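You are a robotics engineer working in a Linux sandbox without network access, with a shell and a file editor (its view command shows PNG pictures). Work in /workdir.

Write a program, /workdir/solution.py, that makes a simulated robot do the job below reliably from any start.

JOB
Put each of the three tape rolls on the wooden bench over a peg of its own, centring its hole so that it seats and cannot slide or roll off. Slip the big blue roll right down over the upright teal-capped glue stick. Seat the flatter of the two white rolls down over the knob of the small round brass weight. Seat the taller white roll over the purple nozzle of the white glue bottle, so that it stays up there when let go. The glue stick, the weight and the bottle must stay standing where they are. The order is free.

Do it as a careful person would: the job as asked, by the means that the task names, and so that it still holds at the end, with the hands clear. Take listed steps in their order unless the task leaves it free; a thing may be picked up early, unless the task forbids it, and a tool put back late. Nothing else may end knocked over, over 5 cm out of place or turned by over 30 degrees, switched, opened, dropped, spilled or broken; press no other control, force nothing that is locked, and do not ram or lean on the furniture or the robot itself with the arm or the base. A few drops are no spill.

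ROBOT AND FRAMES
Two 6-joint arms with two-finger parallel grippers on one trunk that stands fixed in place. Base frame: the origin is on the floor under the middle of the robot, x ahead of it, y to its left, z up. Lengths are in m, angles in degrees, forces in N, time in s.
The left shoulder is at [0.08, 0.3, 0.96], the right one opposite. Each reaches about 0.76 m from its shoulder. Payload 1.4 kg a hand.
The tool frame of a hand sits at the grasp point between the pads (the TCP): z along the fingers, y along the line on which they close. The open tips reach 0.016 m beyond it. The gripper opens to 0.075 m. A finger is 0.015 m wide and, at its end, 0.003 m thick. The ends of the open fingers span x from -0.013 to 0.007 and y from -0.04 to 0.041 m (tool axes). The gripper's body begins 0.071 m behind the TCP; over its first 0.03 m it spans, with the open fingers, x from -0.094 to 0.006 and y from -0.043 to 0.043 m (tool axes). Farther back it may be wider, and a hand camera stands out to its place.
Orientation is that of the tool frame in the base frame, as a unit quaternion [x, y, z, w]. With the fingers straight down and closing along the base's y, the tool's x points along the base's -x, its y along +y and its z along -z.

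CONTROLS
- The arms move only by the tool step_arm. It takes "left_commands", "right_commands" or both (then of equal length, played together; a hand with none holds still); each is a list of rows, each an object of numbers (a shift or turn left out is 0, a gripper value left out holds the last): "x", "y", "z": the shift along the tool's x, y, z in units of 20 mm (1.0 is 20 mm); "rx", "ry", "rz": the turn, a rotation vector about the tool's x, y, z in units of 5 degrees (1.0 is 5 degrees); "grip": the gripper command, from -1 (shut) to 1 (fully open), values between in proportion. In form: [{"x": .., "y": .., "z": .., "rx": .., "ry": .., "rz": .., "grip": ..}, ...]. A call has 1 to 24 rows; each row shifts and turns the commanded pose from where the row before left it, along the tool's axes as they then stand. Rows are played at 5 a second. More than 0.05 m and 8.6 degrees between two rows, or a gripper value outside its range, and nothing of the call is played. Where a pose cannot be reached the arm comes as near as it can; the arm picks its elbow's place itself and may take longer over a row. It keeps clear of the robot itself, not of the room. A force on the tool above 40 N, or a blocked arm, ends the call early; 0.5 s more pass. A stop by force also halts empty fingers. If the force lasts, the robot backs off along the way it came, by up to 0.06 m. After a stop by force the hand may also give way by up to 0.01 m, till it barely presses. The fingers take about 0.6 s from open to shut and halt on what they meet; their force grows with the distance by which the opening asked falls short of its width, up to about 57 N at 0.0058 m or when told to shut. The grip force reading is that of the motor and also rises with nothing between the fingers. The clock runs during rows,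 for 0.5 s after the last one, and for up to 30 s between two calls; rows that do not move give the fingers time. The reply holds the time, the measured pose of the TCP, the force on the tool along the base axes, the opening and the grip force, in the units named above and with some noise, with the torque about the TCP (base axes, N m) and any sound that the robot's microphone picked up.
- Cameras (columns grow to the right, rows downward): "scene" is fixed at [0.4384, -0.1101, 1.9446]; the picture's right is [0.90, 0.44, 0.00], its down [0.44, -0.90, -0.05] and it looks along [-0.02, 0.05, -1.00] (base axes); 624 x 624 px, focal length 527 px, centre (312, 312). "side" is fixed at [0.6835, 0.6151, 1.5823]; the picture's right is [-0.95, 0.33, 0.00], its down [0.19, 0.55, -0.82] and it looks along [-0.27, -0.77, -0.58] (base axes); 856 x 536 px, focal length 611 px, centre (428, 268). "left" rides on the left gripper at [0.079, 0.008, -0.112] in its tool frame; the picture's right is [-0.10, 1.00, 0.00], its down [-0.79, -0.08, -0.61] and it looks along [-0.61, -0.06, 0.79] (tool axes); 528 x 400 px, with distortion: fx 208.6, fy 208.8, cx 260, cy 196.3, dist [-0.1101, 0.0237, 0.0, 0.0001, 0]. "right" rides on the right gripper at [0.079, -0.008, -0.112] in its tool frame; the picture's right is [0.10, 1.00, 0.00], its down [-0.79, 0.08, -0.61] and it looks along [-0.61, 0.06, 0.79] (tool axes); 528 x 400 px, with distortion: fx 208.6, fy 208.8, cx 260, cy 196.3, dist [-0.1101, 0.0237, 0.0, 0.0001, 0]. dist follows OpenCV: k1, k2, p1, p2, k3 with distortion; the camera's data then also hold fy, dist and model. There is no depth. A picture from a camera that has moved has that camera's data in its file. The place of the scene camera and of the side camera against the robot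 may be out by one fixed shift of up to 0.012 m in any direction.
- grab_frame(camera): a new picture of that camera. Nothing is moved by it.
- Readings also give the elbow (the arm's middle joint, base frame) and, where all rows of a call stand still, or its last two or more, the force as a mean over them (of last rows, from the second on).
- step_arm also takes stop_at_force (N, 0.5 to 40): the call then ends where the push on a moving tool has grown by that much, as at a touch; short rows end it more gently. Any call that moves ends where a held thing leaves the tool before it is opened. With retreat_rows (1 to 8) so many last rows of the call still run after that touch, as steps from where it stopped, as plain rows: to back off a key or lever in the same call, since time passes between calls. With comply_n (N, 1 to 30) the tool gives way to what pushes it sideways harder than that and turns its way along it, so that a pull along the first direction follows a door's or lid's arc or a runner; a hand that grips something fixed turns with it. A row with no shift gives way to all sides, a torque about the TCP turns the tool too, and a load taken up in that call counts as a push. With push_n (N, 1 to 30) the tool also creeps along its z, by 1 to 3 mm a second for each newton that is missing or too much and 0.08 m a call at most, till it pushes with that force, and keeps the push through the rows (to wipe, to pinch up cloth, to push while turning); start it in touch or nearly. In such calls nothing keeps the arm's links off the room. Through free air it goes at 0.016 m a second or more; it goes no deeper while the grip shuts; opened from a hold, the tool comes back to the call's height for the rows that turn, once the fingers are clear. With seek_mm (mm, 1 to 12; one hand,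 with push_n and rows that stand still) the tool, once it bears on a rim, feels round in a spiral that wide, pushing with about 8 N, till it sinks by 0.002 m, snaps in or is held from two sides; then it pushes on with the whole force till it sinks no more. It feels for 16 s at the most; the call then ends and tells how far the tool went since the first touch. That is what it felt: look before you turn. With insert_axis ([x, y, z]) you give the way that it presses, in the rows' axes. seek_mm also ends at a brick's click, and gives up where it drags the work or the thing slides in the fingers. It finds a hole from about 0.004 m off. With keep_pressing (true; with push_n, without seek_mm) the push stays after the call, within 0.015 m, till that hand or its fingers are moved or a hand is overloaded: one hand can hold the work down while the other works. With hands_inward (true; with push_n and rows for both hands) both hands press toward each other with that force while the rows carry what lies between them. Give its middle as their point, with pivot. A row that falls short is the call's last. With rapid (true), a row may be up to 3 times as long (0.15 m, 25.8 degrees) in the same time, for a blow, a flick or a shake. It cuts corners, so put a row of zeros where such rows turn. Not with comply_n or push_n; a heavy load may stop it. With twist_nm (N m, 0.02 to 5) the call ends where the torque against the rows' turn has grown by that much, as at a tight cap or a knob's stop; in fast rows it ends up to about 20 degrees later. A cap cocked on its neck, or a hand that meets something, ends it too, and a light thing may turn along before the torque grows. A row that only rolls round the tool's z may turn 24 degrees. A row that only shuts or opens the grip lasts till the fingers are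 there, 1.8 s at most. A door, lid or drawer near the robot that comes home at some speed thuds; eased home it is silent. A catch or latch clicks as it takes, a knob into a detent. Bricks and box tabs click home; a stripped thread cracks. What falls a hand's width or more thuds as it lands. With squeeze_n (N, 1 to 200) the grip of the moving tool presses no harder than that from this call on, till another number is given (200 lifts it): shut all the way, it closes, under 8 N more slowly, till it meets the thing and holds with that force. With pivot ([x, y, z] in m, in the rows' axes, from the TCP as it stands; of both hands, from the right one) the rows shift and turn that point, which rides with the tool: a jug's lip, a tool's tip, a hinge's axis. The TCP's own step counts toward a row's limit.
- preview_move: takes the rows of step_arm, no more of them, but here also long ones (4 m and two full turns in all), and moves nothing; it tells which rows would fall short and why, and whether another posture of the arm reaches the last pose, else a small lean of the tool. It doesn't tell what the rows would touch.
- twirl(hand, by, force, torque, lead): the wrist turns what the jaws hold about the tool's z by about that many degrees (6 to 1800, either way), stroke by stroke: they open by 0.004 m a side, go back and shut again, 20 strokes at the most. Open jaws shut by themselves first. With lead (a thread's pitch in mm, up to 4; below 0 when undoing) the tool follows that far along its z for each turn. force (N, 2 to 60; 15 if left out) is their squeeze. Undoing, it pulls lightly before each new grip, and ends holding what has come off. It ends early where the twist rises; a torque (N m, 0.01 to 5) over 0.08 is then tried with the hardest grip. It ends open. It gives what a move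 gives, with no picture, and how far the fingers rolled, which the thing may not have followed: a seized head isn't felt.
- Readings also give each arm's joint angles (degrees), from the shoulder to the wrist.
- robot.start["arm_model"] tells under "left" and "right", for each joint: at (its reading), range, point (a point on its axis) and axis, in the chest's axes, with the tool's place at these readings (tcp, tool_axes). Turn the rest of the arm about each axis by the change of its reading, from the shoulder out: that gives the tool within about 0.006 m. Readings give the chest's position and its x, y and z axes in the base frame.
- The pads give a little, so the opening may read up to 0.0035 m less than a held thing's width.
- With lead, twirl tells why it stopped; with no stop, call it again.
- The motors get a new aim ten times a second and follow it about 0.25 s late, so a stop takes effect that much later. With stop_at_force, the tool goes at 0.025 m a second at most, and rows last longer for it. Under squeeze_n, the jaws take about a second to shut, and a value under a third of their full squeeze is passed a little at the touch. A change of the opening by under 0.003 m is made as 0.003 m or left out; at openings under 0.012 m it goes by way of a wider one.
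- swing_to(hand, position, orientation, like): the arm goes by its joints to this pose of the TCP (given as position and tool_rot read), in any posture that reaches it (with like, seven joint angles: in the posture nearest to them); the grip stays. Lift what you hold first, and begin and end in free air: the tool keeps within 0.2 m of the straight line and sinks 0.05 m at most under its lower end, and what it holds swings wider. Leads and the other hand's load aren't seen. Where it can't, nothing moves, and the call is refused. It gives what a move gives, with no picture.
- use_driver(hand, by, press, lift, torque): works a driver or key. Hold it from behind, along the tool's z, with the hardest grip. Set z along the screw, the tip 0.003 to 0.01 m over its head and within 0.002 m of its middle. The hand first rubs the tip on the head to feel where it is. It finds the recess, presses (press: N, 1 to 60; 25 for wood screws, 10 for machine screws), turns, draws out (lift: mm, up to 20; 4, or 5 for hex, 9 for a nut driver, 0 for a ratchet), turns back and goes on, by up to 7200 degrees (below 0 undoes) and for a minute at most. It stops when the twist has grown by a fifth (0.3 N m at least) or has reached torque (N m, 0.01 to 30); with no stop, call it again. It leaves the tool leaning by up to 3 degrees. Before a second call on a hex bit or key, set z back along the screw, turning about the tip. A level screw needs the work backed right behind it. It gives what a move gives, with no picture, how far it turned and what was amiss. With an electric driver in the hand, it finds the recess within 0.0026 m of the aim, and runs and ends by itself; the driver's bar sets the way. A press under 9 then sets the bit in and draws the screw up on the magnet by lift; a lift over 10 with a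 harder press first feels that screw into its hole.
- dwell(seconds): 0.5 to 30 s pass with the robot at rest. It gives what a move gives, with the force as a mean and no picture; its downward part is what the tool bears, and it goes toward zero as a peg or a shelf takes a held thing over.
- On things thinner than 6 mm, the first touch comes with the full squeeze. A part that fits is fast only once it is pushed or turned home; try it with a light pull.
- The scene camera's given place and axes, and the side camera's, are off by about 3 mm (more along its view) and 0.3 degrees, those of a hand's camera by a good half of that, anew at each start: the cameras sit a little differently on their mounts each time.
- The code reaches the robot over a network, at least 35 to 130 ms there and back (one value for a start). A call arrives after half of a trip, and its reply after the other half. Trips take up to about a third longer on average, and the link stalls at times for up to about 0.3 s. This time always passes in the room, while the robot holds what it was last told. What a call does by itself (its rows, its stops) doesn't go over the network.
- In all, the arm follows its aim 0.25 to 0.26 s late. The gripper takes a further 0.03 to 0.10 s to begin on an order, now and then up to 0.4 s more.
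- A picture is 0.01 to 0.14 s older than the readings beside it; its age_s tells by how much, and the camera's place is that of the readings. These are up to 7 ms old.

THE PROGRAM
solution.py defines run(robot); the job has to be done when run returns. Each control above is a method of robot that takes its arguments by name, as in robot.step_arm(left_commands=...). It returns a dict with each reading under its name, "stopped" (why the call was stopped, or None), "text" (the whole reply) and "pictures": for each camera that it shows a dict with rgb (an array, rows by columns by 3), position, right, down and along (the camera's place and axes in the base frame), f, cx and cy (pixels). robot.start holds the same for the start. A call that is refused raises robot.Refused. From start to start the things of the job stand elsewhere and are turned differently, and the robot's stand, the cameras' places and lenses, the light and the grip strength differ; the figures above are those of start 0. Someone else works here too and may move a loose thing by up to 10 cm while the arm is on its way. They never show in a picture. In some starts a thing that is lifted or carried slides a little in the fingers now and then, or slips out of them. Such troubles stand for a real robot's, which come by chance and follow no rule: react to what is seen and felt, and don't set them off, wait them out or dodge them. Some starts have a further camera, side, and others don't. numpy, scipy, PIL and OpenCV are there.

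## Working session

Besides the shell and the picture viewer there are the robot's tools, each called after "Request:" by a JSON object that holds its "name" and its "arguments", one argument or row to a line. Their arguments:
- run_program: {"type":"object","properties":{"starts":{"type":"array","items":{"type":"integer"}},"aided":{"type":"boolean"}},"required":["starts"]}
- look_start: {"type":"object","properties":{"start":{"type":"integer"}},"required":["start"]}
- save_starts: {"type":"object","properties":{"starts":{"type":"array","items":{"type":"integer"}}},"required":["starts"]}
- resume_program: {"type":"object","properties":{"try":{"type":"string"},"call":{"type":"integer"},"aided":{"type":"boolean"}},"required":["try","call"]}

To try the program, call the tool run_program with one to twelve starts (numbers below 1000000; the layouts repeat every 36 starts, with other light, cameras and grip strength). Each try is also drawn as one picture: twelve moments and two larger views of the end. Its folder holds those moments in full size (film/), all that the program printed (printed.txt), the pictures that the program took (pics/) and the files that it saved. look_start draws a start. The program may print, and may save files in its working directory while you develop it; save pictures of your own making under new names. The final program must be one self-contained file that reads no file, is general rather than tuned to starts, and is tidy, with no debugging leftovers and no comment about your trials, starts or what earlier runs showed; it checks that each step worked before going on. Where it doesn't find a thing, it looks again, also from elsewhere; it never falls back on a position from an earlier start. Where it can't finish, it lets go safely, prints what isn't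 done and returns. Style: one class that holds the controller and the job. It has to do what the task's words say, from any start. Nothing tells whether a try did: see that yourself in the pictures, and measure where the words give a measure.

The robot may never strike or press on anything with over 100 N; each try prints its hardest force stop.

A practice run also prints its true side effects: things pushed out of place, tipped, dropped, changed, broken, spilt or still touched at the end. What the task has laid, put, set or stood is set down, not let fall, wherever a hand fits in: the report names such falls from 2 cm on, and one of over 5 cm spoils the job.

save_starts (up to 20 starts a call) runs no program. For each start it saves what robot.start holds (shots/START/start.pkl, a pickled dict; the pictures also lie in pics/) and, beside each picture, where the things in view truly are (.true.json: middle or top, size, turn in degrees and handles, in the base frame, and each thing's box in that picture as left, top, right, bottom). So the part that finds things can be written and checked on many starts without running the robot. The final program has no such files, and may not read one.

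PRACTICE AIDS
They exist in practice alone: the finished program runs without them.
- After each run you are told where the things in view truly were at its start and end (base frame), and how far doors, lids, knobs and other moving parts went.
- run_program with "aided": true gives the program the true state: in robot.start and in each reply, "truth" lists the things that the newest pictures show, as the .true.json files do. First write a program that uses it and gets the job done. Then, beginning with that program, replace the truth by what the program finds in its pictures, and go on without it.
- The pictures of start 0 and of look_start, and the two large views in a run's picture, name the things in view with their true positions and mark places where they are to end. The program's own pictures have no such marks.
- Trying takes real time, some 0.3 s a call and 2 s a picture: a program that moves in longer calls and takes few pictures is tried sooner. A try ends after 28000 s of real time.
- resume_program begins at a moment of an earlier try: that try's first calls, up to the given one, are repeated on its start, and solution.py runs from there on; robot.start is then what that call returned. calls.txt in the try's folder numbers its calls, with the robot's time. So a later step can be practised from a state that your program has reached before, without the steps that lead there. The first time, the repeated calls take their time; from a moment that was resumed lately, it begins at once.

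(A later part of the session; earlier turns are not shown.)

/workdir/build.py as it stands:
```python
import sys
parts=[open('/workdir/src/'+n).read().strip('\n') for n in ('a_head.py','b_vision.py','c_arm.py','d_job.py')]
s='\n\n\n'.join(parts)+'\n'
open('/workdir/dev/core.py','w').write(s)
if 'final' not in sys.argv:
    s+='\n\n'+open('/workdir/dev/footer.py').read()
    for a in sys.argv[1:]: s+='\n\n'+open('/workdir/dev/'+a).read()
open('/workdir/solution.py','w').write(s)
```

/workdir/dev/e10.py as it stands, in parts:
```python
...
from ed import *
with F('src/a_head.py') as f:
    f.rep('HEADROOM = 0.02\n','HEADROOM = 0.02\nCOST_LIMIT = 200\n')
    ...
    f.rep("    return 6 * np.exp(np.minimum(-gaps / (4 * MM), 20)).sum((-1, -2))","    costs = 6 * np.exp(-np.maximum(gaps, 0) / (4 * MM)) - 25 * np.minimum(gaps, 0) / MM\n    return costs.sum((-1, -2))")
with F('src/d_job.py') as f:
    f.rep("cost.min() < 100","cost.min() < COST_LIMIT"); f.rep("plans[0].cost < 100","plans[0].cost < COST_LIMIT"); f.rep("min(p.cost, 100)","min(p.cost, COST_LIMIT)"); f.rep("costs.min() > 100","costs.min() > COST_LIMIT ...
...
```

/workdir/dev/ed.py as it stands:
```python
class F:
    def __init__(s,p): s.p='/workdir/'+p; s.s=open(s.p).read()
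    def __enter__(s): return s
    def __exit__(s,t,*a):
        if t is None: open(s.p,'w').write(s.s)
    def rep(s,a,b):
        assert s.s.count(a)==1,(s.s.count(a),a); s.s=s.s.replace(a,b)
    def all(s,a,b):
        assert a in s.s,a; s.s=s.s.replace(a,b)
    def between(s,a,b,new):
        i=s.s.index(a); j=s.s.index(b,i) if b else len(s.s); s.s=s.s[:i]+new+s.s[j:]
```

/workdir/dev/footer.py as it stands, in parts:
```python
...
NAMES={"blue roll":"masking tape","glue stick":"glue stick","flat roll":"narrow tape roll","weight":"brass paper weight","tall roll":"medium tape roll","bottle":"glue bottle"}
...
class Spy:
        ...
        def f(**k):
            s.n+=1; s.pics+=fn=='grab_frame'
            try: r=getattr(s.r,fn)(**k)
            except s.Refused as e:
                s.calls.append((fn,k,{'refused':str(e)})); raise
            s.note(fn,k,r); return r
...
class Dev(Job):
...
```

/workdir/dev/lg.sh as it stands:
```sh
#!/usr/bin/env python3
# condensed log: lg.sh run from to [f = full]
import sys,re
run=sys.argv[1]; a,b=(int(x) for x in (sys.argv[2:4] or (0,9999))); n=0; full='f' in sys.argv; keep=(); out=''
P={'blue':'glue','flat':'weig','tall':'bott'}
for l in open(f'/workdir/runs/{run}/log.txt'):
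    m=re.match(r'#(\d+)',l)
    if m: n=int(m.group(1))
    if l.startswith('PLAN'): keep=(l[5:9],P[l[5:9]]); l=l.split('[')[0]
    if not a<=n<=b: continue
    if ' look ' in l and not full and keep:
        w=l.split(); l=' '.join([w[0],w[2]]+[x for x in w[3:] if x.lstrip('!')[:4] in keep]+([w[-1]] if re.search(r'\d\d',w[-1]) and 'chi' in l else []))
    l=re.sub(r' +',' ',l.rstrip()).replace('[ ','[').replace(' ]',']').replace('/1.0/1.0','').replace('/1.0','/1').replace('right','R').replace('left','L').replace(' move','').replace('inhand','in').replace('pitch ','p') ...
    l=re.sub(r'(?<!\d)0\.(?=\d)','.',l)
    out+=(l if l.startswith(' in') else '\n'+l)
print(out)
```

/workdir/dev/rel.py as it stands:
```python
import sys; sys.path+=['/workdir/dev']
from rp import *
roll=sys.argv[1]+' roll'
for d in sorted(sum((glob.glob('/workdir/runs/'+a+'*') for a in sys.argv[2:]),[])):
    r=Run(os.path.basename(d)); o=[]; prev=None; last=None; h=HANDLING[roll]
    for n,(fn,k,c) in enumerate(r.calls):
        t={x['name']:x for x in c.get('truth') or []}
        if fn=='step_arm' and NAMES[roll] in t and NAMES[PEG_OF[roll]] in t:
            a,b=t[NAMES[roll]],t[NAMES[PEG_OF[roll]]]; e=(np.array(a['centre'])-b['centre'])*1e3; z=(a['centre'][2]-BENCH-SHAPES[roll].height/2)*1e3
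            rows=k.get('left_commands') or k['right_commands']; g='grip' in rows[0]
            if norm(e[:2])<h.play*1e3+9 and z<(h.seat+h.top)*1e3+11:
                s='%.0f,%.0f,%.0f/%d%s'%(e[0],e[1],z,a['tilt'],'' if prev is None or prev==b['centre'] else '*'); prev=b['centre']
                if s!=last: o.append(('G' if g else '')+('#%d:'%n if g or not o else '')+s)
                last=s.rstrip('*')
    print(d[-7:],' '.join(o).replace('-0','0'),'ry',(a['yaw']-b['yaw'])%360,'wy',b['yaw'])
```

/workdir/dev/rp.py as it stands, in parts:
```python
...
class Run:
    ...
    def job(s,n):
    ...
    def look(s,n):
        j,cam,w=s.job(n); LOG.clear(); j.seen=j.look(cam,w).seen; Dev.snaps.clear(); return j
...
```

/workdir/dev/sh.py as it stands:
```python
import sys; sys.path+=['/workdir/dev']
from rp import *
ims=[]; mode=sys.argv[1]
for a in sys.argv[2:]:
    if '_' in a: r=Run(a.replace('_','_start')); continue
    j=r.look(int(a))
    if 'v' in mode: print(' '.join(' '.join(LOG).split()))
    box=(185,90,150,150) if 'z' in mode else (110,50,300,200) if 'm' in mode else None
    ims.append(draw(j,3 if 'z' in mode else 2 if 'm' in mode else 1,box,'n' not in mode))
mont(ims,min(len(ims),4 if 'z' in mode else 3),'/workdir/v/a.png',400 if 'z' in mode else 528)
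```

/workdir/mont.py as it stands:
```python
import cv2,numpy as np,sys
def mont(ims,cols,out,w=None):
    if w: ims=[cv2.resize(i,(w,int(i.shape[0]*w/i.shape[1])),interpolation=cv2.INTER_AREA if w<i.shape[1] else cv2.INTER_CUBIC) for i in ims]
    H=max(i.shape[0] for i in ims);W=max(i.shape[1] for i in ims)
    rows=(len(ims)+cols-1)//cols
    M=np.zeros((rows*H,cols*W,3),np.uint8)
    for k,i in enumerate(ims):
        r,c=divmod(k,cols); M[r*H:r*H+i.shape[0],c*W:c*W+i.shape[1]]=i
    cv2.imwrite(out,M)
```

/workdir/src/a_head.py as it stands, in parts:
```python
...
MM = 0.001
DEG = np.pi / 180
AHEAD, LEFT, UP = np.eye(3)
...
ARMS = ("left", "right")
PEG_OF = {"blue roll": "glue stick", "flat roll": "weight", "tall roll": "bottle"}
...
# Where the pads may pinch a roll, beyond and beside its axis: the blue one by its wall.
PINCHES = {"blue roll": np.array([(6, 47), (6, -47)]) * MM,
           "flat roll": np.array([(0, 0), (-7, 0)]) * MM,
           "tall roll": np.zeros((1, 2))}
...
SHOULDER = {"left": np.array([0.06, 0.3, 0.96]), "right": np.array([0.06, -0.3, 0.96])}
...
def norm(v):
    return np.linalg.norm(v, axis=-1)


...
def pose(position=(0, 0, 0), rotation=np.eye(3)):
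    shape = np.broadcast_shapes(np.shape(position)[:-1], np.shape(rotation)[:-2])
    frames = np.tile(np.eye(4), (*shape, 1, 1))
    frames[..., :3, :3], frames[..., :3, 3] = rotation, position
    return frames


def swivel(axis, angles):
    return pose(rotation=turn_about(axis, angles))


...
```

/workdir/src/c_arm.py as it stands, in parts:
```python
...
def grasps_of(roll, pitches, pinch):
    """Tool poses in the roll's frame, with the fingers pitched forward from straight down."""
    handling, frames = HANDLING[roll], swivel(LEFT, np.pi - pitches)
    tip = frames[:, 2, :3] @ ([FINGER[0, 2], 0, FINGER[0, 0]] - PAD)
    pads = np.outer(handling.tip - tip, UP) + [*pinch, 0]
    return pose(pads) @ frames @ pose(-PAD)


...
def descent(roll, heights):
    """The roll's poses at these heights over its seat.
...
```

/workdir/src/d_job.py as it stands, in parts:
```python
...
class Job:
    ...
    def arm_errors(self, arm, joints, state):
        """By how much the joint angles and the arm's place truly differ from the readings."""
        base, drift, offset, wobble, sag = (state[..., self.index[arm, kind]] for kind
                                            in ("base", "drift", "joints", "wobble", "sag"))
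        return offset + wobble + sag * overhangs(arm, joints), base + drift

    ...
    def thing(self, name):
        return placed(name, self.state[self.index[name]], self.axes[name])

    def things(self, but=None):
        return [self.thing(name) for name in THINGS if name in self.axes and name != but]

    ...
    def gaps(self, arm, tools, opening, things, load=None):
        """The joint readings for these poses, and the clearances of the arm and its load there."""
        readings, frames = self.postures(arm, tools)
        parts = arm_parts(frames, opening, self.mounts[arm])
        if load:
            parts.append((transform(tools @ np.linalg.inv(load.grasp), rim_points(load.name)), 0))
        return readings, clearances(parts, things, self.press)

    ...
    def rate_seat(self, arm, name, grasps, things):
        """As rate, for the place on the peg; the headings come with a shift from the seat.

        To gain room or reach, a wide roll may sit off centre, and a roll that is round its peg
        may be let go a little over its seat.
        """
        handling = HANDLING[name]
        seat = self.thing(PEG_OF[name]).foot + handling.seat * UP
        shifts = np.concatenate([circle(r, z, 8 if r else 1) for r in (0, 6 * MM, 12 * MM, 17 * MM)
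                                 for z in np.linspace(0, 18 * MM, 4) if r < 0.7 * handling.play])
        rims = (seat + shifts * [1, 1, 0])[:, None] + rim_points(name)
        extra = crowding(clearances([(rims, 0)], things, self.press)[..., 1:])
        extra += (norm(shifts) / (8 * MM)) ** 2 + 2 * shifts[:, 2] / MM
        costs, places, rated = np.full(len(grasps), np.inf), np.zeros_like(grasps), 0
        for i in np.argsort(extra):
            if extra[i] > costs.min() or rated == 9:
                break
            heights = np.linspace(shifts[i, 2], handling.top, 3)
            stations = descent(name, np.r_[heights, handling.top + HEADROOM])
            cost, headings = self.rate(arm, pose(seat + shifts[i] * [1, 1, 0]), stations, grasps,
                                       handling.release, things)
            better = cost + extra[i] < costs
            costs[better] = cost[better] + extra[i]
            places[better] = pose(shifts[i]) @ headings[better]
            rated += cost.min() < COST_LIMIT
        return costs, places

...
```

```bash
cd /workdir && cat > dev/t21.py <<'E'
import sys; sys.path+=['/workdir/dev']
from rp import *
S={}
for d in sorted(glob.glob('/workdir/runs/01[24]*')):
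    r=Run(os.path.basename(d)); j,_,_=r.job(max(r.snaps)); T=j.robot.truth
    e=np.mean([(j.thing(n).foot-T[NAMES[n]]['centre'])[:2] for n in PEG_OF.values()],0)
    S.setdefault('things',[]).append(e*1e3)
    for k,ix in j.index.items():
        if isinstance(k,tuple) and k[1] not in('wobble','drift'): S.setdefault(k,[]).append(j.state[ix]/(MM if k[1] in('shift','base') else DEG))
for k,v in S.items(): print(k,np.mean(v,0),np.std(v,0))
for run in ('014_start8','014_start44','014_start80'):
    r=Run(run); j=r.look(8); n='flat roll'; arm='right'; th=j.things(but=n)
    seat=j.thing('weight').foot+.021*UP; o=seat-SHOULDER[arm]; print(run,seat*1e3,j.state[j.index[arm,'base']]*1e3,j.arm_errors(arm,np.array([.4,1.2,.3,-.3,0,0]),j.state)[0]/DEG)
    for p in (57,60):
        g=grasps_of(n,np.array([p*DEG]),(-7*MM,0))[0]; hs=np.array([12,18,23.5,31,43.5])*MM
        T=pose(seat)@swivel(UP,np.arctan2(o[1],o[0]))@descent(n,hs)@g; q,G=j.gaps(arm,T,.066,th)
        print(p,'elbow',q[:,2]/DEG,'cam',G[:,8,0]*1e3)
E
python3 dev/t21.py | sed 's/  */ /g'; python3 dev/lg.sh 014_start8 19 34 | cut -c1-200
```

```text
things [ 2.5 -1.2] [5.9 2.3]
('scene', 'shift') [2.1 0.1 1.1] [3.2 4.3 3.2]
('scene', 'turn') [ 0. -0. -0.] [0.2 0.1 0.1]
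('side', 'shift') [-0. 0.8 0.3] [4.2 2.2 2.3]
('side', 'turn') [-0. -0. 0.] [0.1 0.1 0.2]
('left', 'shift') [ 0.1 0.1 -0.1] [0.9 1.1 2.4]
('left', 'turn') [-0. 0. -0.] [0.1 0.1 0. ]
('left', 'base') [-0.4 -0.8 -0.5] [7.3 3.5 1.5]
('left', 'joints') [ 0.1 -0.4 -0.1 -0.2 -0.1 -1.3] [0.4 0.3 0.3 2.5 1.3 2.8]
('left', 'sag') [0. 0.8 0.1 1.2 0. 0. ] [0. 0.6 0.6 1.1 0. 0. ]
('right', 'shift') [-0.2 -0.3 0.1] [0.9 0.9 1.8]
('right', 'turn') [-0. 0. 0.] [0.2 0.1 0. ]
('right', 'base') [ 1.1 -0.2 -0.1] [8.6 3.1 1.8]
('right', 'joints') [-0.1 -0.5 0. 0. -0.1 -1. ] [0.3 0.2 0.2 2.1 1.2 2. ]
('right', 'sag') [0. 0.7 0.4 1. 0. 0. ] [0. 0.4 0.4 1.1 0. 0. ]
014_start8 [746.8 -13.7 901. ] [-1. -4.1 -0.9] [ 0. -0.2 -0.1 -1. -1.4 -0.2]
57 elbow [ 9.1 9.1 9.1 9.1 12.1] cam [ 5.1 3.8 6.9 11.8 19.6]
60 elbow [ 9.1 17.9 20.3 22.1 24.6] cam [-1.6 -4. -1.2 3.4 11. ]
014_start44 [751.1 -15.9 901. ] [ 0.5 -5.7 -0.6] [-0. -0.1 -0.1 -1.3 -1.2 -0.4]
57 elbow [9.1 9.1 9.1 9.1 9.1] cam [ 4.7 3.4 6.5 11.4 19.5]
60 elbow [ 9.1 14.2 17. 19.2 22.1] cam [-2. -3.9 -1.1 3.4 11.1]
014_start80 [749.6 -13.8 901. ] [-0.7 -4.2 -0.4] [ 0. -0.2 -0.1 -1.2 -1.2 -0.3]
57 elbow [9.1 9.1 9.1 9.1 9.1] cam [ 4.6 3.3 6.4 11.2 19.3]
60 elbow [ 9.1 14.6 17.4 19.5 22.4] cam [-2.1 -4.1 -1.4 3.2 10.8]

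#19 L 1 [-.7 -.9 -3.5] off [-1.1 .6 -4.3]
#20 L 1 [.9 -.6 4.3] off [-.5 .2 -3.]
#21 grip L {'grip': -1.0} .0203
#22 L 5 [0. 0. 35.] off [-4.2 -2. -10.9]
#23 L glue:.88/.9/1 blue:1.00/1/.8 in [12.9 -47. 9.8] p53.5 s.0 t1.5 rel [-49.3 183.9 23.7] err [8.7 -2.6 .2] [5.6 -.5 .5]
STEP seat
#24 scene glue:.98/.9/1
#25 L 21 [10.3 -155.9 97.4] off [-.1 -.1 -3.2]
#26 L glue:.95 blue:.99/1/.9 in [13.4 -47. 9.2] p53.5 s.0 t20.3 rel [-95.2 34.1 118.3] err [8. -1.6 0.] [5.5 -.5 .5]
#27 L 9 [83.8 8.3 3.7] off [-2.4 -.1 2.2]
#28 L glue:.96/.9/.7 blue:.99/1/.9 in [13.2 -47. 9.6] p53.4 s-.0 t21.2 rel [-15.7 12.9 124.3] err [8.4 -2.7 0.] [5.6 -.5 .5]
#29 L 2 [2.6 .1 -9.7] off [.1 .3 -1.6]
#30 L glue:.96/.9/.8 blue:.98/1/.8 in [13.5 -47. 9.7] p53.5 s.0 t19.9 rel [-13. 12.7 112.4] err [8.3 -2.9 .2] [5.5 -.5 .5]
#31 L 8 [.4 -.4 -19.9] off [-.6 .1 -.8]
#32 L 5 [2.8 .7 -39.8] off [.7 -.2 3.6]
#33 L 4 [.3 .5 -25.7] off [1.2 .5 2.5]
#34 L 2 [-.8 -.4 -11.9] off [1.3 .1 -1.6]
```

```bash
cd /workdir && python3 - <<'E'
import sys; sys.path+=['/workdir/dev']
from ed import *
with F('src/a_head.py') as f:
    f.rep('[(6, 47), (6, -47)]','[(6, 45.5), (6, -45.5)]'); f.rep('[(0, 0), (-7, 0)]','[(0, 0), (-7, 0), (-15, 0)]')
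E
cat > dev/x3.py <<'E'
_ch=Dev.choose
Dev.choose=lambda s,names:_ch(s,[n for n in names if n=='flat roll'])
E
python3 build.py x3.py
```

```text
(no output)
```

Request:
{"name": "run_program", "arguments": {
  "starts": [8,44,80],
  "aided": true
}}

```text
start 8: the program ran to its end; ended at 179 s after 84 calls; force stops 0; side effects: none; picture: runs/015_start8/film.png
truly, at the start (base frame, m): masking tape middle [0.686, 0.238, 0.892], turned 136.0 degrees; glue stick middle [0.729, 0.054, 0.928], turned -180.0 degrees; narrow tape roll middle [0.552, -0.097, 0.886], turned -107.0 degrees; brass paper weight middle [0.743, -0.013, 0.902], turned 108.0 degrees; medium tape roll middle [0.542, -0.259, 0.892], turned 36.0 degrees; glue bottle middle [0.758, -0.222, 0.967], turned 125.0 degrees; light pad middle [0.71, 0.51, 0.888], turned -90.0 degrees; right press bench drawer middle [0.708, 0.133, 0.741], slid to 0.0 (shut 0.0, open 0.385); light pad key middle [0.62, 0.662, 0.897], slid to -0.0 (shut 0.0, open 0.002)
truly, at the end (base frame, m): masking tape middle [0.686, 0.238, 0.892], turned 136.0 degrees; glue stick middle [0.729, 0.054, 0.928], turned -180.0 degrees; narrow tape roll middle [0.699, -0.051, 0.886], turned 169.0 degrees; brass paper weight middle [0.769, -0.049, 0.902], turned 105.0 degrees; medium tape roll middle [0.542, -0.259, 0.892], turned 36.0 degrees; glue bottle middle [0.758, -0.222, 0.967], turned 125.0 degrees
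truly, parts that move: right press bench drawer slides from 0 (shut) to 385 (open) mm: 0 at the start, 0 to 0 on the way, 0 at the end; light pad key slides from 0 (shut) to 2 (open) mm: -0 at the start, -0 to -0 on the way, -0 at the end; screw press platen slides from 0 (shut) to 60 (open) mm: 0 at the start, 0 to 0 on the way, 0 at the end; screw press bar turns from 0 (shut) to 200 (open) degrees: 0 at the start, 0 to 0 on the way, 0 at the end
Setback: the fingers missed the flat roll.
  at call 19 pick
Setback: the fingers missed the flat roll.
  at call 35 pick
Setback: the fingers missed the flat roll.
  at call 50 pick
Setback: the fingers missed the flat roll.
  at call 65 pick
Setback: the fingers missed the flat roll.
  at call 80 pick
Not done: the blue roll is not on the glue stick.
Not done: the flat roll is not on the weight.
Not done: the tall roll is not on the bottle.
calls 84 pics 26 t 178.8 real 153

start 44: the program ran to its end; ended at 170 s after 81 calls; force stops 0; side effects: none; picture: runs/015_start44/film.png
truly, at the start (base frame, m): masking tape middle [0.686, 0.238, 0.892], turned 136.0 degrees; glue stick middle [0.729, 0.054, 0.928], turned -180.0 degrees; narrow tape roll middle [0.552, -0.097, 0.886], turned -107.0 degrees; brass paper weight middle [0.743, -0.013, 0.902], turned 108.0 degrees; medium tape roll middle [0.542, -0.259, 0.892], turned 36.0 degrees; glue bottle middle [0.758, -0.222, 0.967], turned 125.0 degrees; light pad middle [0.71, 0.51, 0.888], turned -90.0 degrees; right press bench drawer middle [0.708, 0.133, 0.741], slid to 0.0 (shut 0.0, open 0.385); light pad key middle [0.62, 0.662, 0.897], slid to -0.0 (shut 0.0, open 0.002)
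truly, at the end (base frame, m): masking tape middle [0.686, 0.238, 0.892], turned 136.0 degrees; glue stick middle [0.729, 0.054, 0.928], turned -180.0 degrees; narrow tape roll middle [0.641, -0.077, 0.886], turned -69.0 degrees; brass paper weight middle [0.743, -0.013, 0.902], turned 108.0 degrees; medium tape roll middle [0.542, -0.259, 0.892], turned 36.0 degrees; glue bottle middle [0.758, -0.222, 0.967], turned 125.0 degrees
truly, parts that move: right press bench drawer slides from 0 (shut) to 385 (open) mm: 0 at the start, 0 to 0 on the way, 0 at the end; light pad key slides from 0 (shut) to 2 (open) mm: -0 at the start, -0 to -0 on the way, -0 at the end; screw press platen slides from 0 (shut) to 60 (open) mm: 0 at the start, 0 to 0 on the way, 0 at the end; screw press bar turns from 0 (shut) to 200 (open) degrees: 0 at the start, 0 to 0 on the way, 0 at the end
Setback: the fingers missed the flat roll.
  at call 20 pick
Setback: the fingers missed the flat roll.
  at call 33 pick
Setback: the flat roll doesn't lie as it did.
  at call 45 pick
Setback: the fingers missed the flat roll.
  at call 61 pick
Setback: the fingers missed the flat roll.
  at call 77 pick
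Not done: the blue roll is not on the glue stick.
Not done: the flat roll is not on the weight.
Not done: the tall roll is not on the bottle.
calls 81 pics 24 t 170.0 real 154

start 80: the program ran to its end; ended at 45 s after 21 calls; force stops 0; side effects: none; picture: runs/015_start80/film.png
truly, at the start (base frame, m): masking tape middle [0.686, 0.238, 0.892], turned 136.0 degrees; glue stick middle [0.729, 0.054, 0.928], turned -180.0 degrees; narrow tape roll middle [0.552, -0.097, 0.886], turned -107.0 degrees; brass paper weight middle [0.743, -0.013, 0.902], turned 108.0 degrees; medium tape roll middle [0.542, -0.259, 0.892], turned 36.0 degrees; glue bottle middle [0.758, -0.222, 0.967], turned 125.0 degrees; light pad middle [0.71, 0.51, 0.888], turned -90.0 degrees; right press bench drawer middle [0.708, 0.133, 0.741], slid to 0.0 (shut 0.0, open 0.385); light pad key middle [0.62, 0.662, 0.897], slid to -0.0 (shut 0.0, open 0.002)
truly, at the end (base frame, m): masking tape middle [0.686, 0.238, 0.892], turned 136.0 degrees; glue stick middle [0.729, 0.054, 0.928], turned -180.0 degrees; narrow tape roll middle [0.58, -0.083, 0.886], turned -166.0 degrees; brass paper weight middle [0.743, -0.013, 0.902], turned 108.0 degrees; medium tape roll middle [0.542, -0.259, 0.892], turned 36.0 degrees; glue bottle middle [0.758, -0.222, 0.967], turned 125.0 degrees
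truly, parts that move: right press bench drawer slides from 0 (shut) to 385 (open) mm: 0 at the start, 0 to 0 on the way, 0 at the end; light pad key slides from 0 (shut) to 2 (open) mm: -0 at the start, -0 to -0 on the way, -0 at the end; screw press platen slides from 0 (shut) to 60 (open) mm: 0 at the start, 0 to 0 on the way, 0 at the end; screw press bar turns from 0 (shut) to 200 (open) degrees: 0 at the start, 0 to 0 on the way, 0 at the end
Setback: the fingers missed the flat roll.
  at call 18 pick
Not done: the blue roll is not on the glue stick.
Not done: the flat roll is not on the weight.
Not done: the tall roll is not on the bottle.
calls 21 pics 8 t 45.2 real 39
```

```bash
cd /workdir && cat > dev/mv.py <<'E'
# mv.py prefix.. : moves of things that are not in the hand
import sys; sys.path+=['/workdir/dev']
from rp import *
for d in sorted(sum((glob.glob('/workdir/runs/'+a+'*') for a in sys.argv[1:]),[])):
    r=Run(os.path.basename(d)); last={}; o=[]; held=None
    for n,(fn,k,c) in enumerate(r.calls):
        if fn=='step_arm':
            arm='left' if 'left_commands' in k else 'right'; row=k[arm+'_commands'][0]
        for x in c.get('truth') or []:
            nm=x['name']
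            if nm not in NAMES.values(): continue
            p=np.array(x['centre']); dist=min(norm(p-c[a+'_position']) for a in ARMS) if 'left_position' in c else -1
            if nm in last and norm(p-last[nm][0])>.0045 and not (held and 'tape' in nm and dist<.08):
                o.append('#%d-%d%s %s %s t%d hand %.0f'%(last[nm][1],n,'G' if fn=='step_arm' and 'grip' in row else '',nm[:6],((p-last[nm][0])*1e3).round().astype(int),x['tilt'],dist*1e3))
            last[nm]=p,n
        if fn=='step_arm' and 'grip' in row: held=row['grip']==-1
    if o: print(os.path.basename(d),' | '.join(o))
E
python3 dev/mv.py 015 014 012 011 010 | sed 's/  */ /g'; python3 dev/lg.sh 015_start80 8 22
```

```text
010_start5 #20-21 maskin [ 49 -136 -22] t7 hand 167 | #20-21 glue s [ 27 -110 -35] t90 hand 226 | #20-21 narrow [-4 -4 0] t0 hand 182 | #21-22 glue s [ -6 -13 -1] t90 hand 263 | #60-61 maskin [ 1 0 11] t20 hand 88 | #64-65 maskin [ 6 4 -18] t0 hand 162
010_start7 #73-74G maskin [ 3 -5 1] t0 hand 43
011_start10 #119-120 brass [-12 6 2] t5 hand 15 | #125-126 brass [-5 2 29] t3 hand 14 | #127-128 brass [ 8 1 -31] t0 hand 61
011_start12 #16-17G maskin [ 5 -2 1] t0 hand 47
011_start17 #46-47G maskin [ 4 -2 1] t1 hand 54
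011_start18 #16-17G maskin [ 7 -2 1] t0 hand 44
014_start8 #20-21G maskin [-5 2 1] t0 hand 46
015_start44 #18-19G narrow [21 8 0] t0 hand 41 | #31-32G narrow [20 8 0] t0 hand 40 | #59-60G narrow [21 5 0] t0 hand 40 | #75-76G narrow [27 -1 0] t0 hand 48
015_start8 #17-18G narrow [28 10 0] t0 hand 47 | #33-34G narrow [40 8 0] t0 hand 59 | #48-49G narrow [20 8 0] t0 hand 41 | #63-64G narrow [41 12 0] t0 hand 62 | #73-74 brass [ 26 -36 0] t0 hand 112 | #78-79G narrow [18 8 0] t0 hand 41
015_start80 #16-17G narrow [28 14 0] t0 hand 49

#8 look scene flat:1.00 tall:.95 weig:.85/.8/1 glue:.87/.9/1 bott:.98 blue:.89 chi 1,0,0,1,0,0
PLAN flat roll R cost 103.0 p57 heading 22 .4s
STEP pick
#9 grip R {'grip': .8666666666666669} .0699
#10 R 20 [319.3 77. -111.2] off [-.1 .8 -1.9]
#11 R flat:.85/.9/1 weig:.92
#12 R 5 [1.7 1.6 -34.4] off [-1.6 .1 -1.8]
#13 R flat:.88/.4/1 weig:.95/.9/1
#14 R 3 [1.7 .2 -23.1] off [-.2 .7 -.9]
#15 R flat:.70/.0/1 weig:.90/.9/.6 1,10,3,1,2,1,0
#16 R 2 [-.1 -1.5 -9.3] off [.9 -.4 .9]
#17 grip R {'grip': -1.0} .0
#18 grip R {'grip': .8666666666666669} .0697
FAILED pick
STEP lift
#19 R 6 [0. 0. 40.] off [1. -.5 2.]
STEP park
#20 R 21 [-273.6 -187.5 140.9] off [.2 -.3 2.]
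#21 scene weig:.85/.8/1 flat:.24/.4/.9
```

```bash
cd /workdir && python3 - <<'E'
import sys; sys.path+=['/workdir/dev']
from ed import *
with F('src/a_head.py') as f: f.rep('[(0, 0), (-7, 0), (-15, 0)]','[(0, 0), (-7, 0)]')
with F('src/d_job.py') as f: f.rep('for z in np.linspace(0, 18 * MM, 4)','for z in np.array([0, 6, 12, 17, 21]) * MM')
E
python3 build.py x3.py; python3 dev/lg.sh 015_start8 66 84 f | cut -c1-170; rm v/a.png; python3 dev/sh.py f 015_8 71 75 77
```

```text
#66 R 6 [0. 0. 40.] off [.5 -.3 -3.7]
STEP park
#68 R 25 [-349.6 -224.6 146.2] off [-.2 -1.4 2.8]
#69 look scene tall:1.00 flat:.15/.6/1 bott:.93 weig:.67/.8/1 glue:.96/.9/1 blue:.89 chi 0,1,0,0,0,0
PLAN flat roll R cost 101.8 p51 heading 21 .6s
STEP pick
#70 grip R {'grip': .8666666666666669} .0704
#72 R 26 [450.3 75.8 -110.8] off [.2 1.9 -4.9]
#73 look R flat:.89 weig:.93 bott:.96 glue:.97/.9/.7 blue:.85 chi 0,1,0,1,0,0,0
#74 R 5 [-.4 -1.3 -35.6] off [-1.3 1.5 -4.4]
#75 look R flat:.90/.7/1 !weig:.29/.1/.7 bott:.96 glue:.93/.0/.3 blue:.80 chi 0,10,0,0,0,0
#76 R 3 [1.3 -1.6 -20.5] off [1.5 .1 4.1]
#77 look R flat:.94/.6/1 !weig:.30/.0/.7 bott:.97/.9/1 blue:.72 chi 0,2,0,0,1
#78 R 2 [-1.6 -.5 -14.1] off [-1.5 -.4 .1]
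#79 grip R {'grip': -1.0} .0
#80 grip R {'grip': .8666666666666669} .0704
FAILED pick
STEP lift
#81 R 6 [0. 0. 40.] off [2.4 .5 2.8]
STEP park
#83 R 26 [-392.5 -235.5 138.5] off [-.6 -.2 1.1]
#84 look scene tall:1.00 flat:.17/.6/1 bott:.92 weig:.76/.8/1 glue:.94/.9/1 blue:.89 chi 0,1,0,0,0,0Traceback (most recent call last):
  File "/workdir/dev/sh.py", line 6, in <module>
    j=r.look(int(a))
  File "/workdir/dev/rp.py", line 30, in look
    j,cam,w=s.job(n); LOG.clear(); j.seen=j.look(cam,w).seen; Dev.snaps.clear(); return j
            ~~~~~^^^
  File "/workdir/dev/rp.py", line 19, in job
    cam,wanted,d=s.snaps[n]; j=Dev.__new__(Dev); j.__dict__.update(copy.deepcopy(d)); s.i=n-1
                 ~~~~~~~^^^
KeyError: 71
```

Request:
{"name": "run_program", "arguments": {
  "starts": [8,44,80],
  "aided": true
}}

```text
start 8: the program ran to its end; ended at 101 s after 58 calls; force stops 0; side effects: none; picture: runs/016_start8/film.png
truly, at the start (base frame, m): masking tape middle [0.686, 0.238, 0.892], turned 136.0 degrees; glue stick middle [0.729, 0.054, 0.928], turned -180.0 degrees; narrow tape roll middle [0.552, -0.097, 0.886], turned -107.0 degrees; brass paper weight middle [0.743, -0.013, 0.902], turned 108.0 degrees; medium tape roll middle [0.542, -0.259, 0.892], turned 36.0 degrees; glue bottle middle [0.758, -0.222, 0.967], turned 125.0 degrees; light pad middle [0.71, 0.51, 0.888], turned -90.0 degrees; right press bench drawer middle [0.708, 0.133, 0.741], slid to 0.0 (shut 0.0, open 0.385); light pad key middle [0.62, 0.662, 0.897], slid to -0.0 (shut 0.0, open 0.002)
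truly, at the end (base frame, m): masking tape middle [0.686, 0.238, 0.892], turned 136.0 degrees; glue stick middle [0.729, 0.054, 0.928], turned -180.0 degrees; narrow tape roll middle [0.748, -0.011, 0.907], turned -107.0 degrees; brass paper weight middle [0.746, -0.012, 0.902], turned 108.0 degrees; medium tape roll middle [0.542, -0.259, 0.892], turned 36.0 degrees; glue bottle middle [0.758, -0.222, 0.967], turned 125.0 degrees
truly, parts that move: right press bench drawer slides from 0 (shut) to 385 (open) mm: 0 at the start, 0 to 0 on the way, 0 at the end; light pad key slides from 0 (shut) to 2 (open) mm: -0 at the start, -0 to -0 on the way, -0 at the end; screw press platen slides from 0 (shut) to 60 (open) mm: 0 at the start, 0 to 0 on the way, 0 at the end; screw press bar turns from 0 (shut) to 200 (open) degrees: 0 at the start, 0 to 0 on the way, 0 at the end
Not done: the blue roll is not on the glue stick.
Not done: the tall roll is not on the bottle.
calls 58 pics 23 t 100.7 real 119

start 44: the program ran to its end; ended at 68 s after 34 calls; force stops 0; side effects: none; picture: runs/016_start44/film.png
truly, at the start (base frame, m): masking tape middle [0.686, 0.238, 0.892], turned 136.0 degrees; glue stick middle [0.729, 0.054, 0.928], turned -180.0 degrees; narrow tape roll middle [0.552, -0.097, 0.886], turned -107.0 degrees; brass paper weight middle [0.743, -0.013, 0.902], turned 108.0 degrees; medium tape roll middle [0.542, -0.259, 0.892], turned 36.0 degrees; glue bottle middle [0.758, -0.222, 0.967], turned 125.0 degrees; light pad middle [0.71, 0.51, 0.888], turned -90.0 degrees; right press bench drawer middle [0.708, 0.133, 0.741], slid to 0.0 (shut 0.0, open 0.385); light pad key middle [0.62, 0.662, 0.897], slid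 to -0.0 (shut 0.0, open 0.002)
truly, at the end (base frame, m): masking tape middle [0.686, 0.238, 0.892], turned 136.0 degrees; glue stick middle [0.729, 0.054, 0.928], turned -180.0 degrees; narrow tape roll middle [0.742, -0.011, 0.907], turned -106.0 degrees; brass paper weight middle [0.745, -0.012, 0.902], turned 108.0 degrees; medium tape roll middle [0.542, -0.259, 0.892], turned 36.0 degrees; glue bottle middle [0.758, -0.222, 0.967], turned 125.0 degrees
truly, parts that move: right press bench drawer slides from 0 (shut) to 385 (open) mm: 0 at the start, 0 to 0 on the way, 0 at the end; light pad key slides from 0 (shut) to 2 (open) mm: -0 at the start, -0 to -0 on the way, -0 at the end; screw press platen slides from 0 (shut) to 60 (open) mm: 0 at the start, 0 to 0 on the way, 0 at the end; screw press bar turns from 0 (shut) to 200 (open) degrees: 0 at the start, 0 to 0 on the way, 0 at the end
Not done: the blue roll is not on the glue stick.
Not done: the tall roll is not on the bottle.
calls 34 pics 14 t 67.6 real 72

start 80: the program ran to its end; ended at 112 s after 62 calls; force stops 0; side effects: none; picture: runs/016_start80/film.png
truly, at the start (base frame, m): masking tape middle [0.686, 0.238, 0.892], turned 136.0 degrees; glue stick middle [0.729, 0.054, 0.928], turned -180.0 degrees; narrow tape roll middle [0.552, -0.097, 0.886], turned -107.0 degrees; brass paper weight middle [0.743, -0.013, 0.902], turned 108.0 degrees; medium tape roll middle [0.542, -0.259, 0.892], turned 36.0 degrees; glue bottle middle [0.758, -0.222, 0.967], turned 125.0 degrees; light pad middle [0.71, 0.51, 0.888], turned -90.0 degrees; right press bench drawer middle [0.708, 0.133, 0.741], slid to 0.0 (shut 0.0, open 0.385); light pad key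 middle [0.62, 0.662, 0.897], slid to -0.0 (shut 0.0, open 0.002)
truly, at the end (base frame, m): masking tape middle [0.686, 0.238, 0.892], turned 136.0 degrees; glue stick middle [0.729, 0.054, 0.928], turned -180.0 degrees; narrow tape roll middle [0.744, -0.012, 0.907], turned -106.0 degrees; brass paper weight middle [0.745, -0.012, 0.902], turned 108.0 degrees; medium tape roll middle [0.542, -0.259, 0.892], turned 36.0 degrees; glue bottle middle [0.758, -0.222, 0.967], turned 125.0 degrees
truly, parts that move: right press bench drawer slides from 0 (shut) to 385 (open) mm: 0 at the start, 0 to 0 on the way, 0 at the end; light pad key slides from 0 (shut) to 2 (open) mm: -0 at the start, -0 to -0 on the way, -0 at the end; screw press platen slides from 0 (shut) to 60 (open) mm: 0 at the start, 0 to 0 on the way, 0 at the end; screw press bar turns from 0 (shut) to 200 (open) degrees: 0 at the start, 0 to 0 on the way, 0 at the end
Setback: the weight can't be reached with this grasp.
  at call 20 seat
Not done: the blue roll is not on the glue stick.
Not done: the tall roll is not on the bottle.
calls 62 pics 24 t 112.4 real 123
```

```bash
cd /workdir && python3 dev/rel.py flat 016 | cut -c1-420; python3 dev/lg.sh 016_start8 8 58 | cut -c1-150; python3 dev/lg.sh 016_start80 8 20 | cut -c1-150 | grep -E 'PLAN|in \['; rm -f v/a.png; python3 dev/sh.py f 015_8 73 75
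```

```text
start44 #26:-3,-2,54/10 -1,0,41/10* G#29:-3,1,21/0 ry 146.0 wy 108.0
_start8 #26:-5,-2,51/8 -4,-2,55/9 -5,-2,49/8 -2,-3,52/9 -3,-2,51/13 -3,-2,53/13 5,1,48/10 6,1,55/10 -5,-3,48/9 -6,-3,47/9 -5,-2,54/9 -4,-2,48/7 -5,-2,44/9 -4,-2,53/10 -1,0,38/8* G#53:2,1,21/0 ry 145.0 wy 108.0
start80 #49:-5,0,48/11 -4,0,49/11 -5,0,47/11 -4,0,52/12 -3,-2,52/14 -1,0,41/10* G#57:-1,0,21/0 ry 146.0 wy 108.0

#8 look scene flat:.98 tall:1.00 bott:.90 !weig:.44/.9/1 glue:.95/.9/1 blue:.89 chi 0,0,1,0,0
#9 look sflat:.96 tall:.99 blue:.88 glue:.96/.9/1 weig:.92 bott:.98/.9/1 chi 1,1,0,1,1,0
PLAN flat roll R cost 161.5 p60 heading 23 .4s
STEP pick
#10 grip R {'grip': .8666666666666669} .0701
#11 R 20 [324.3 77.8 -111.2] off [-1.2 .3 -1.8]
#12 R flat:.88 weig:.86/.9/1
#13 R 5 [2.6 1.7 -34.9] off [-.7 -1.2 -2.]
#14 R flat:.94/.8/1 weig:.91/.8/1
#15 R 3 [1.2 .3 -23.] off [-.5 .2 -.4]
#16 R flat:.89/.4/1 weig:.87/.3/.6 1,10,1,4,0,0
#17 R 2 [.3 .8 -10.5] off [.7 -1. -.2]
#18 grip R {'grip': -1.0} .0506
#19 R 5 [0. 0. 35.] off [1.2 .3 .6]
#20 R weig:.92/1/.7 flat:.93/.8/.9 in [7.5 -0. 19.3] p59.9 s.0 t.6 rel [-190.3 -83.1 35.6] err [.4 1.1 -.7] [.8 1.2 -.1]
STEP seat
#21 scene weig:.67/.8/1
#22 R 13 [131. 1.6 25.8] off [-1. 2. 2.1]
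#23 R weig:.96 flat:.99/.7/.9 in [8.5 0. 18.6] p60.4 s.0 t12.4 rel [-70.5 -25.8 66.2] err [-1.1 1. -1.2] [.6 1.3 -.1]
#24 R 8 [69.6 -3.9 -1.2] off [-.9 1.2 1.4]
#25 R weig:.96 flat:.95/.8/.8 in [7.5 0. 18.3] p58.9 s.0 t13.3 rel [-5.7 -1. 67.4] err [-.9 .8 0.] [.1 1.2 -.1]
#26 R 2 [.8 -1.3 -8.7] off [-.6 -.1 -5.3]
#27 R 1 [.6 .6 -.8] off [-.2 -1.5 -.4]
#28 R 1 [.2 1.6 .4] off [.6 -.8 3.6]
#29 R 1 [-.6 .9 -3.6] off [-.1 -.8 -2.1]
#30 R weig:.82 flat:.85/.9/.8 in [8.8 0. 17.1] p60.3 s.0 t8.6 rel [-7.1 -2.7 48.1] err [-2.7 .2 -1.1] [.1 1.1 -.1]
#31 R 1 [1.6 -.3 3.4] off [-.2 -.7 -.7]
#32 R weig:.73 flat:.93/.8/.9 in [10.1 -.1 17.9] p63.7 s-.0 t6.1 rel [-4.6 -4. 49.5] err [-3. -.1 -2.7] [.2 1.1 -0.]
#33 R 2 [-.8 1.8 1.4] off [.3 -.6 -3.5]
#34 R 1 [-.5 .7 3.] off [.5 -.9 -.9]
#35 R weig:.91/.9/1 flat:.88/.8/.8 in [8.3 0. 17.6] p60.2 s-.0 t13.5 rel [-4.2 -2.3 52.9] err [-2.3 .3 -.4] [.2 1.1 -.1]
#36 R 8 [6.6 .4 -17.1] off [2.4 -.6 12.7]
#37 R 1 [0. 0. 4.4] off [.4 .6 2.7]
#38 scene
#39 sweig:1.00/1/.4
#40 R 10 [-11.4 .3 9.5] off [-1.2 .1 7.]
#41 R weig:.96 flat:.94/.8/.8 in [8. 0. 18.4] p59.5 s-.0 t12.8 rel [-6.4 -3. 71.8] err [-1.6 .5 -.5] [.1 1. -.1]
#42 R 2 [.7 .3 -13.3] off [.8 .1 5.7]
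#43 R 2 [-.7 -.2 -11.7] off [.3 .3 -3.5]
#44 R 1 [-.3 -.4 3.4] off [-.1 .3 -4.6]
#45 R 1 [.1 -.3 4.5] off [.7 -.2 2.4]
#46 R weig:.79 flat:.88/.8/.8 in [7.4 -.1 17.5] p57.6 s.0 t11.9 rel [-6.9 -3.6 54.5] err [-2.6 -1.1 .2] [.4 1. -0.]
#47 R 1 [1.1 .6 -2.2] off [.2 -.9 -2.4]
#48 R weig:.79 flat:.90/.9/.9 in [10.1 .1 17.8] p60.6 s.0 t6.8 rel [-6.8 -3.7 46.4] err [-3. -1. -.8] [.5 .9 -0.]
#49 R 1 [-.2 .7 4.8] off [-.9 -.1 -9.9]
#50 R 2 [.7 -.1 9.2] off [.1 .5 -.4]
#51 R weig:.77 flat:.85/.8/.8 in [8.9 .1 17.2] p59.7 s.0 t10.8 rel [-6.6 -3.2 52.9] err [-2.9 -.7 -.4] [.7 .9 -0.]
#52 R 8 [8.7 .3 -17.7] off [-1.4 -.5 2.1]
#53 grip R {'grip': .7600000000000002} .0656
#54 R 1 [0. 0. 2.5] off [-.8 -0. -7.]
#55 R flat:.99/.8/1 weig:.72/1/.8
STEP park
#57 R 30 [-459.5 -277.7 152.] off [-.8 -.3 1.5]
#58 scene flat:.88 weig:.82/1/.6 0,1,2,52,1,1,0
PLAN flat roll R cost 168.9 p60 heading 22 .5s
#19 R weig:.96/1/.7 flat:.79/.1/.9 in [7.4 .1 19.6] p60.8 s-.0 t.7 rel [-192.9 -87.3 34.2] err [5.4 -3.6 -1.] [7.3 -.4 -.2]
```

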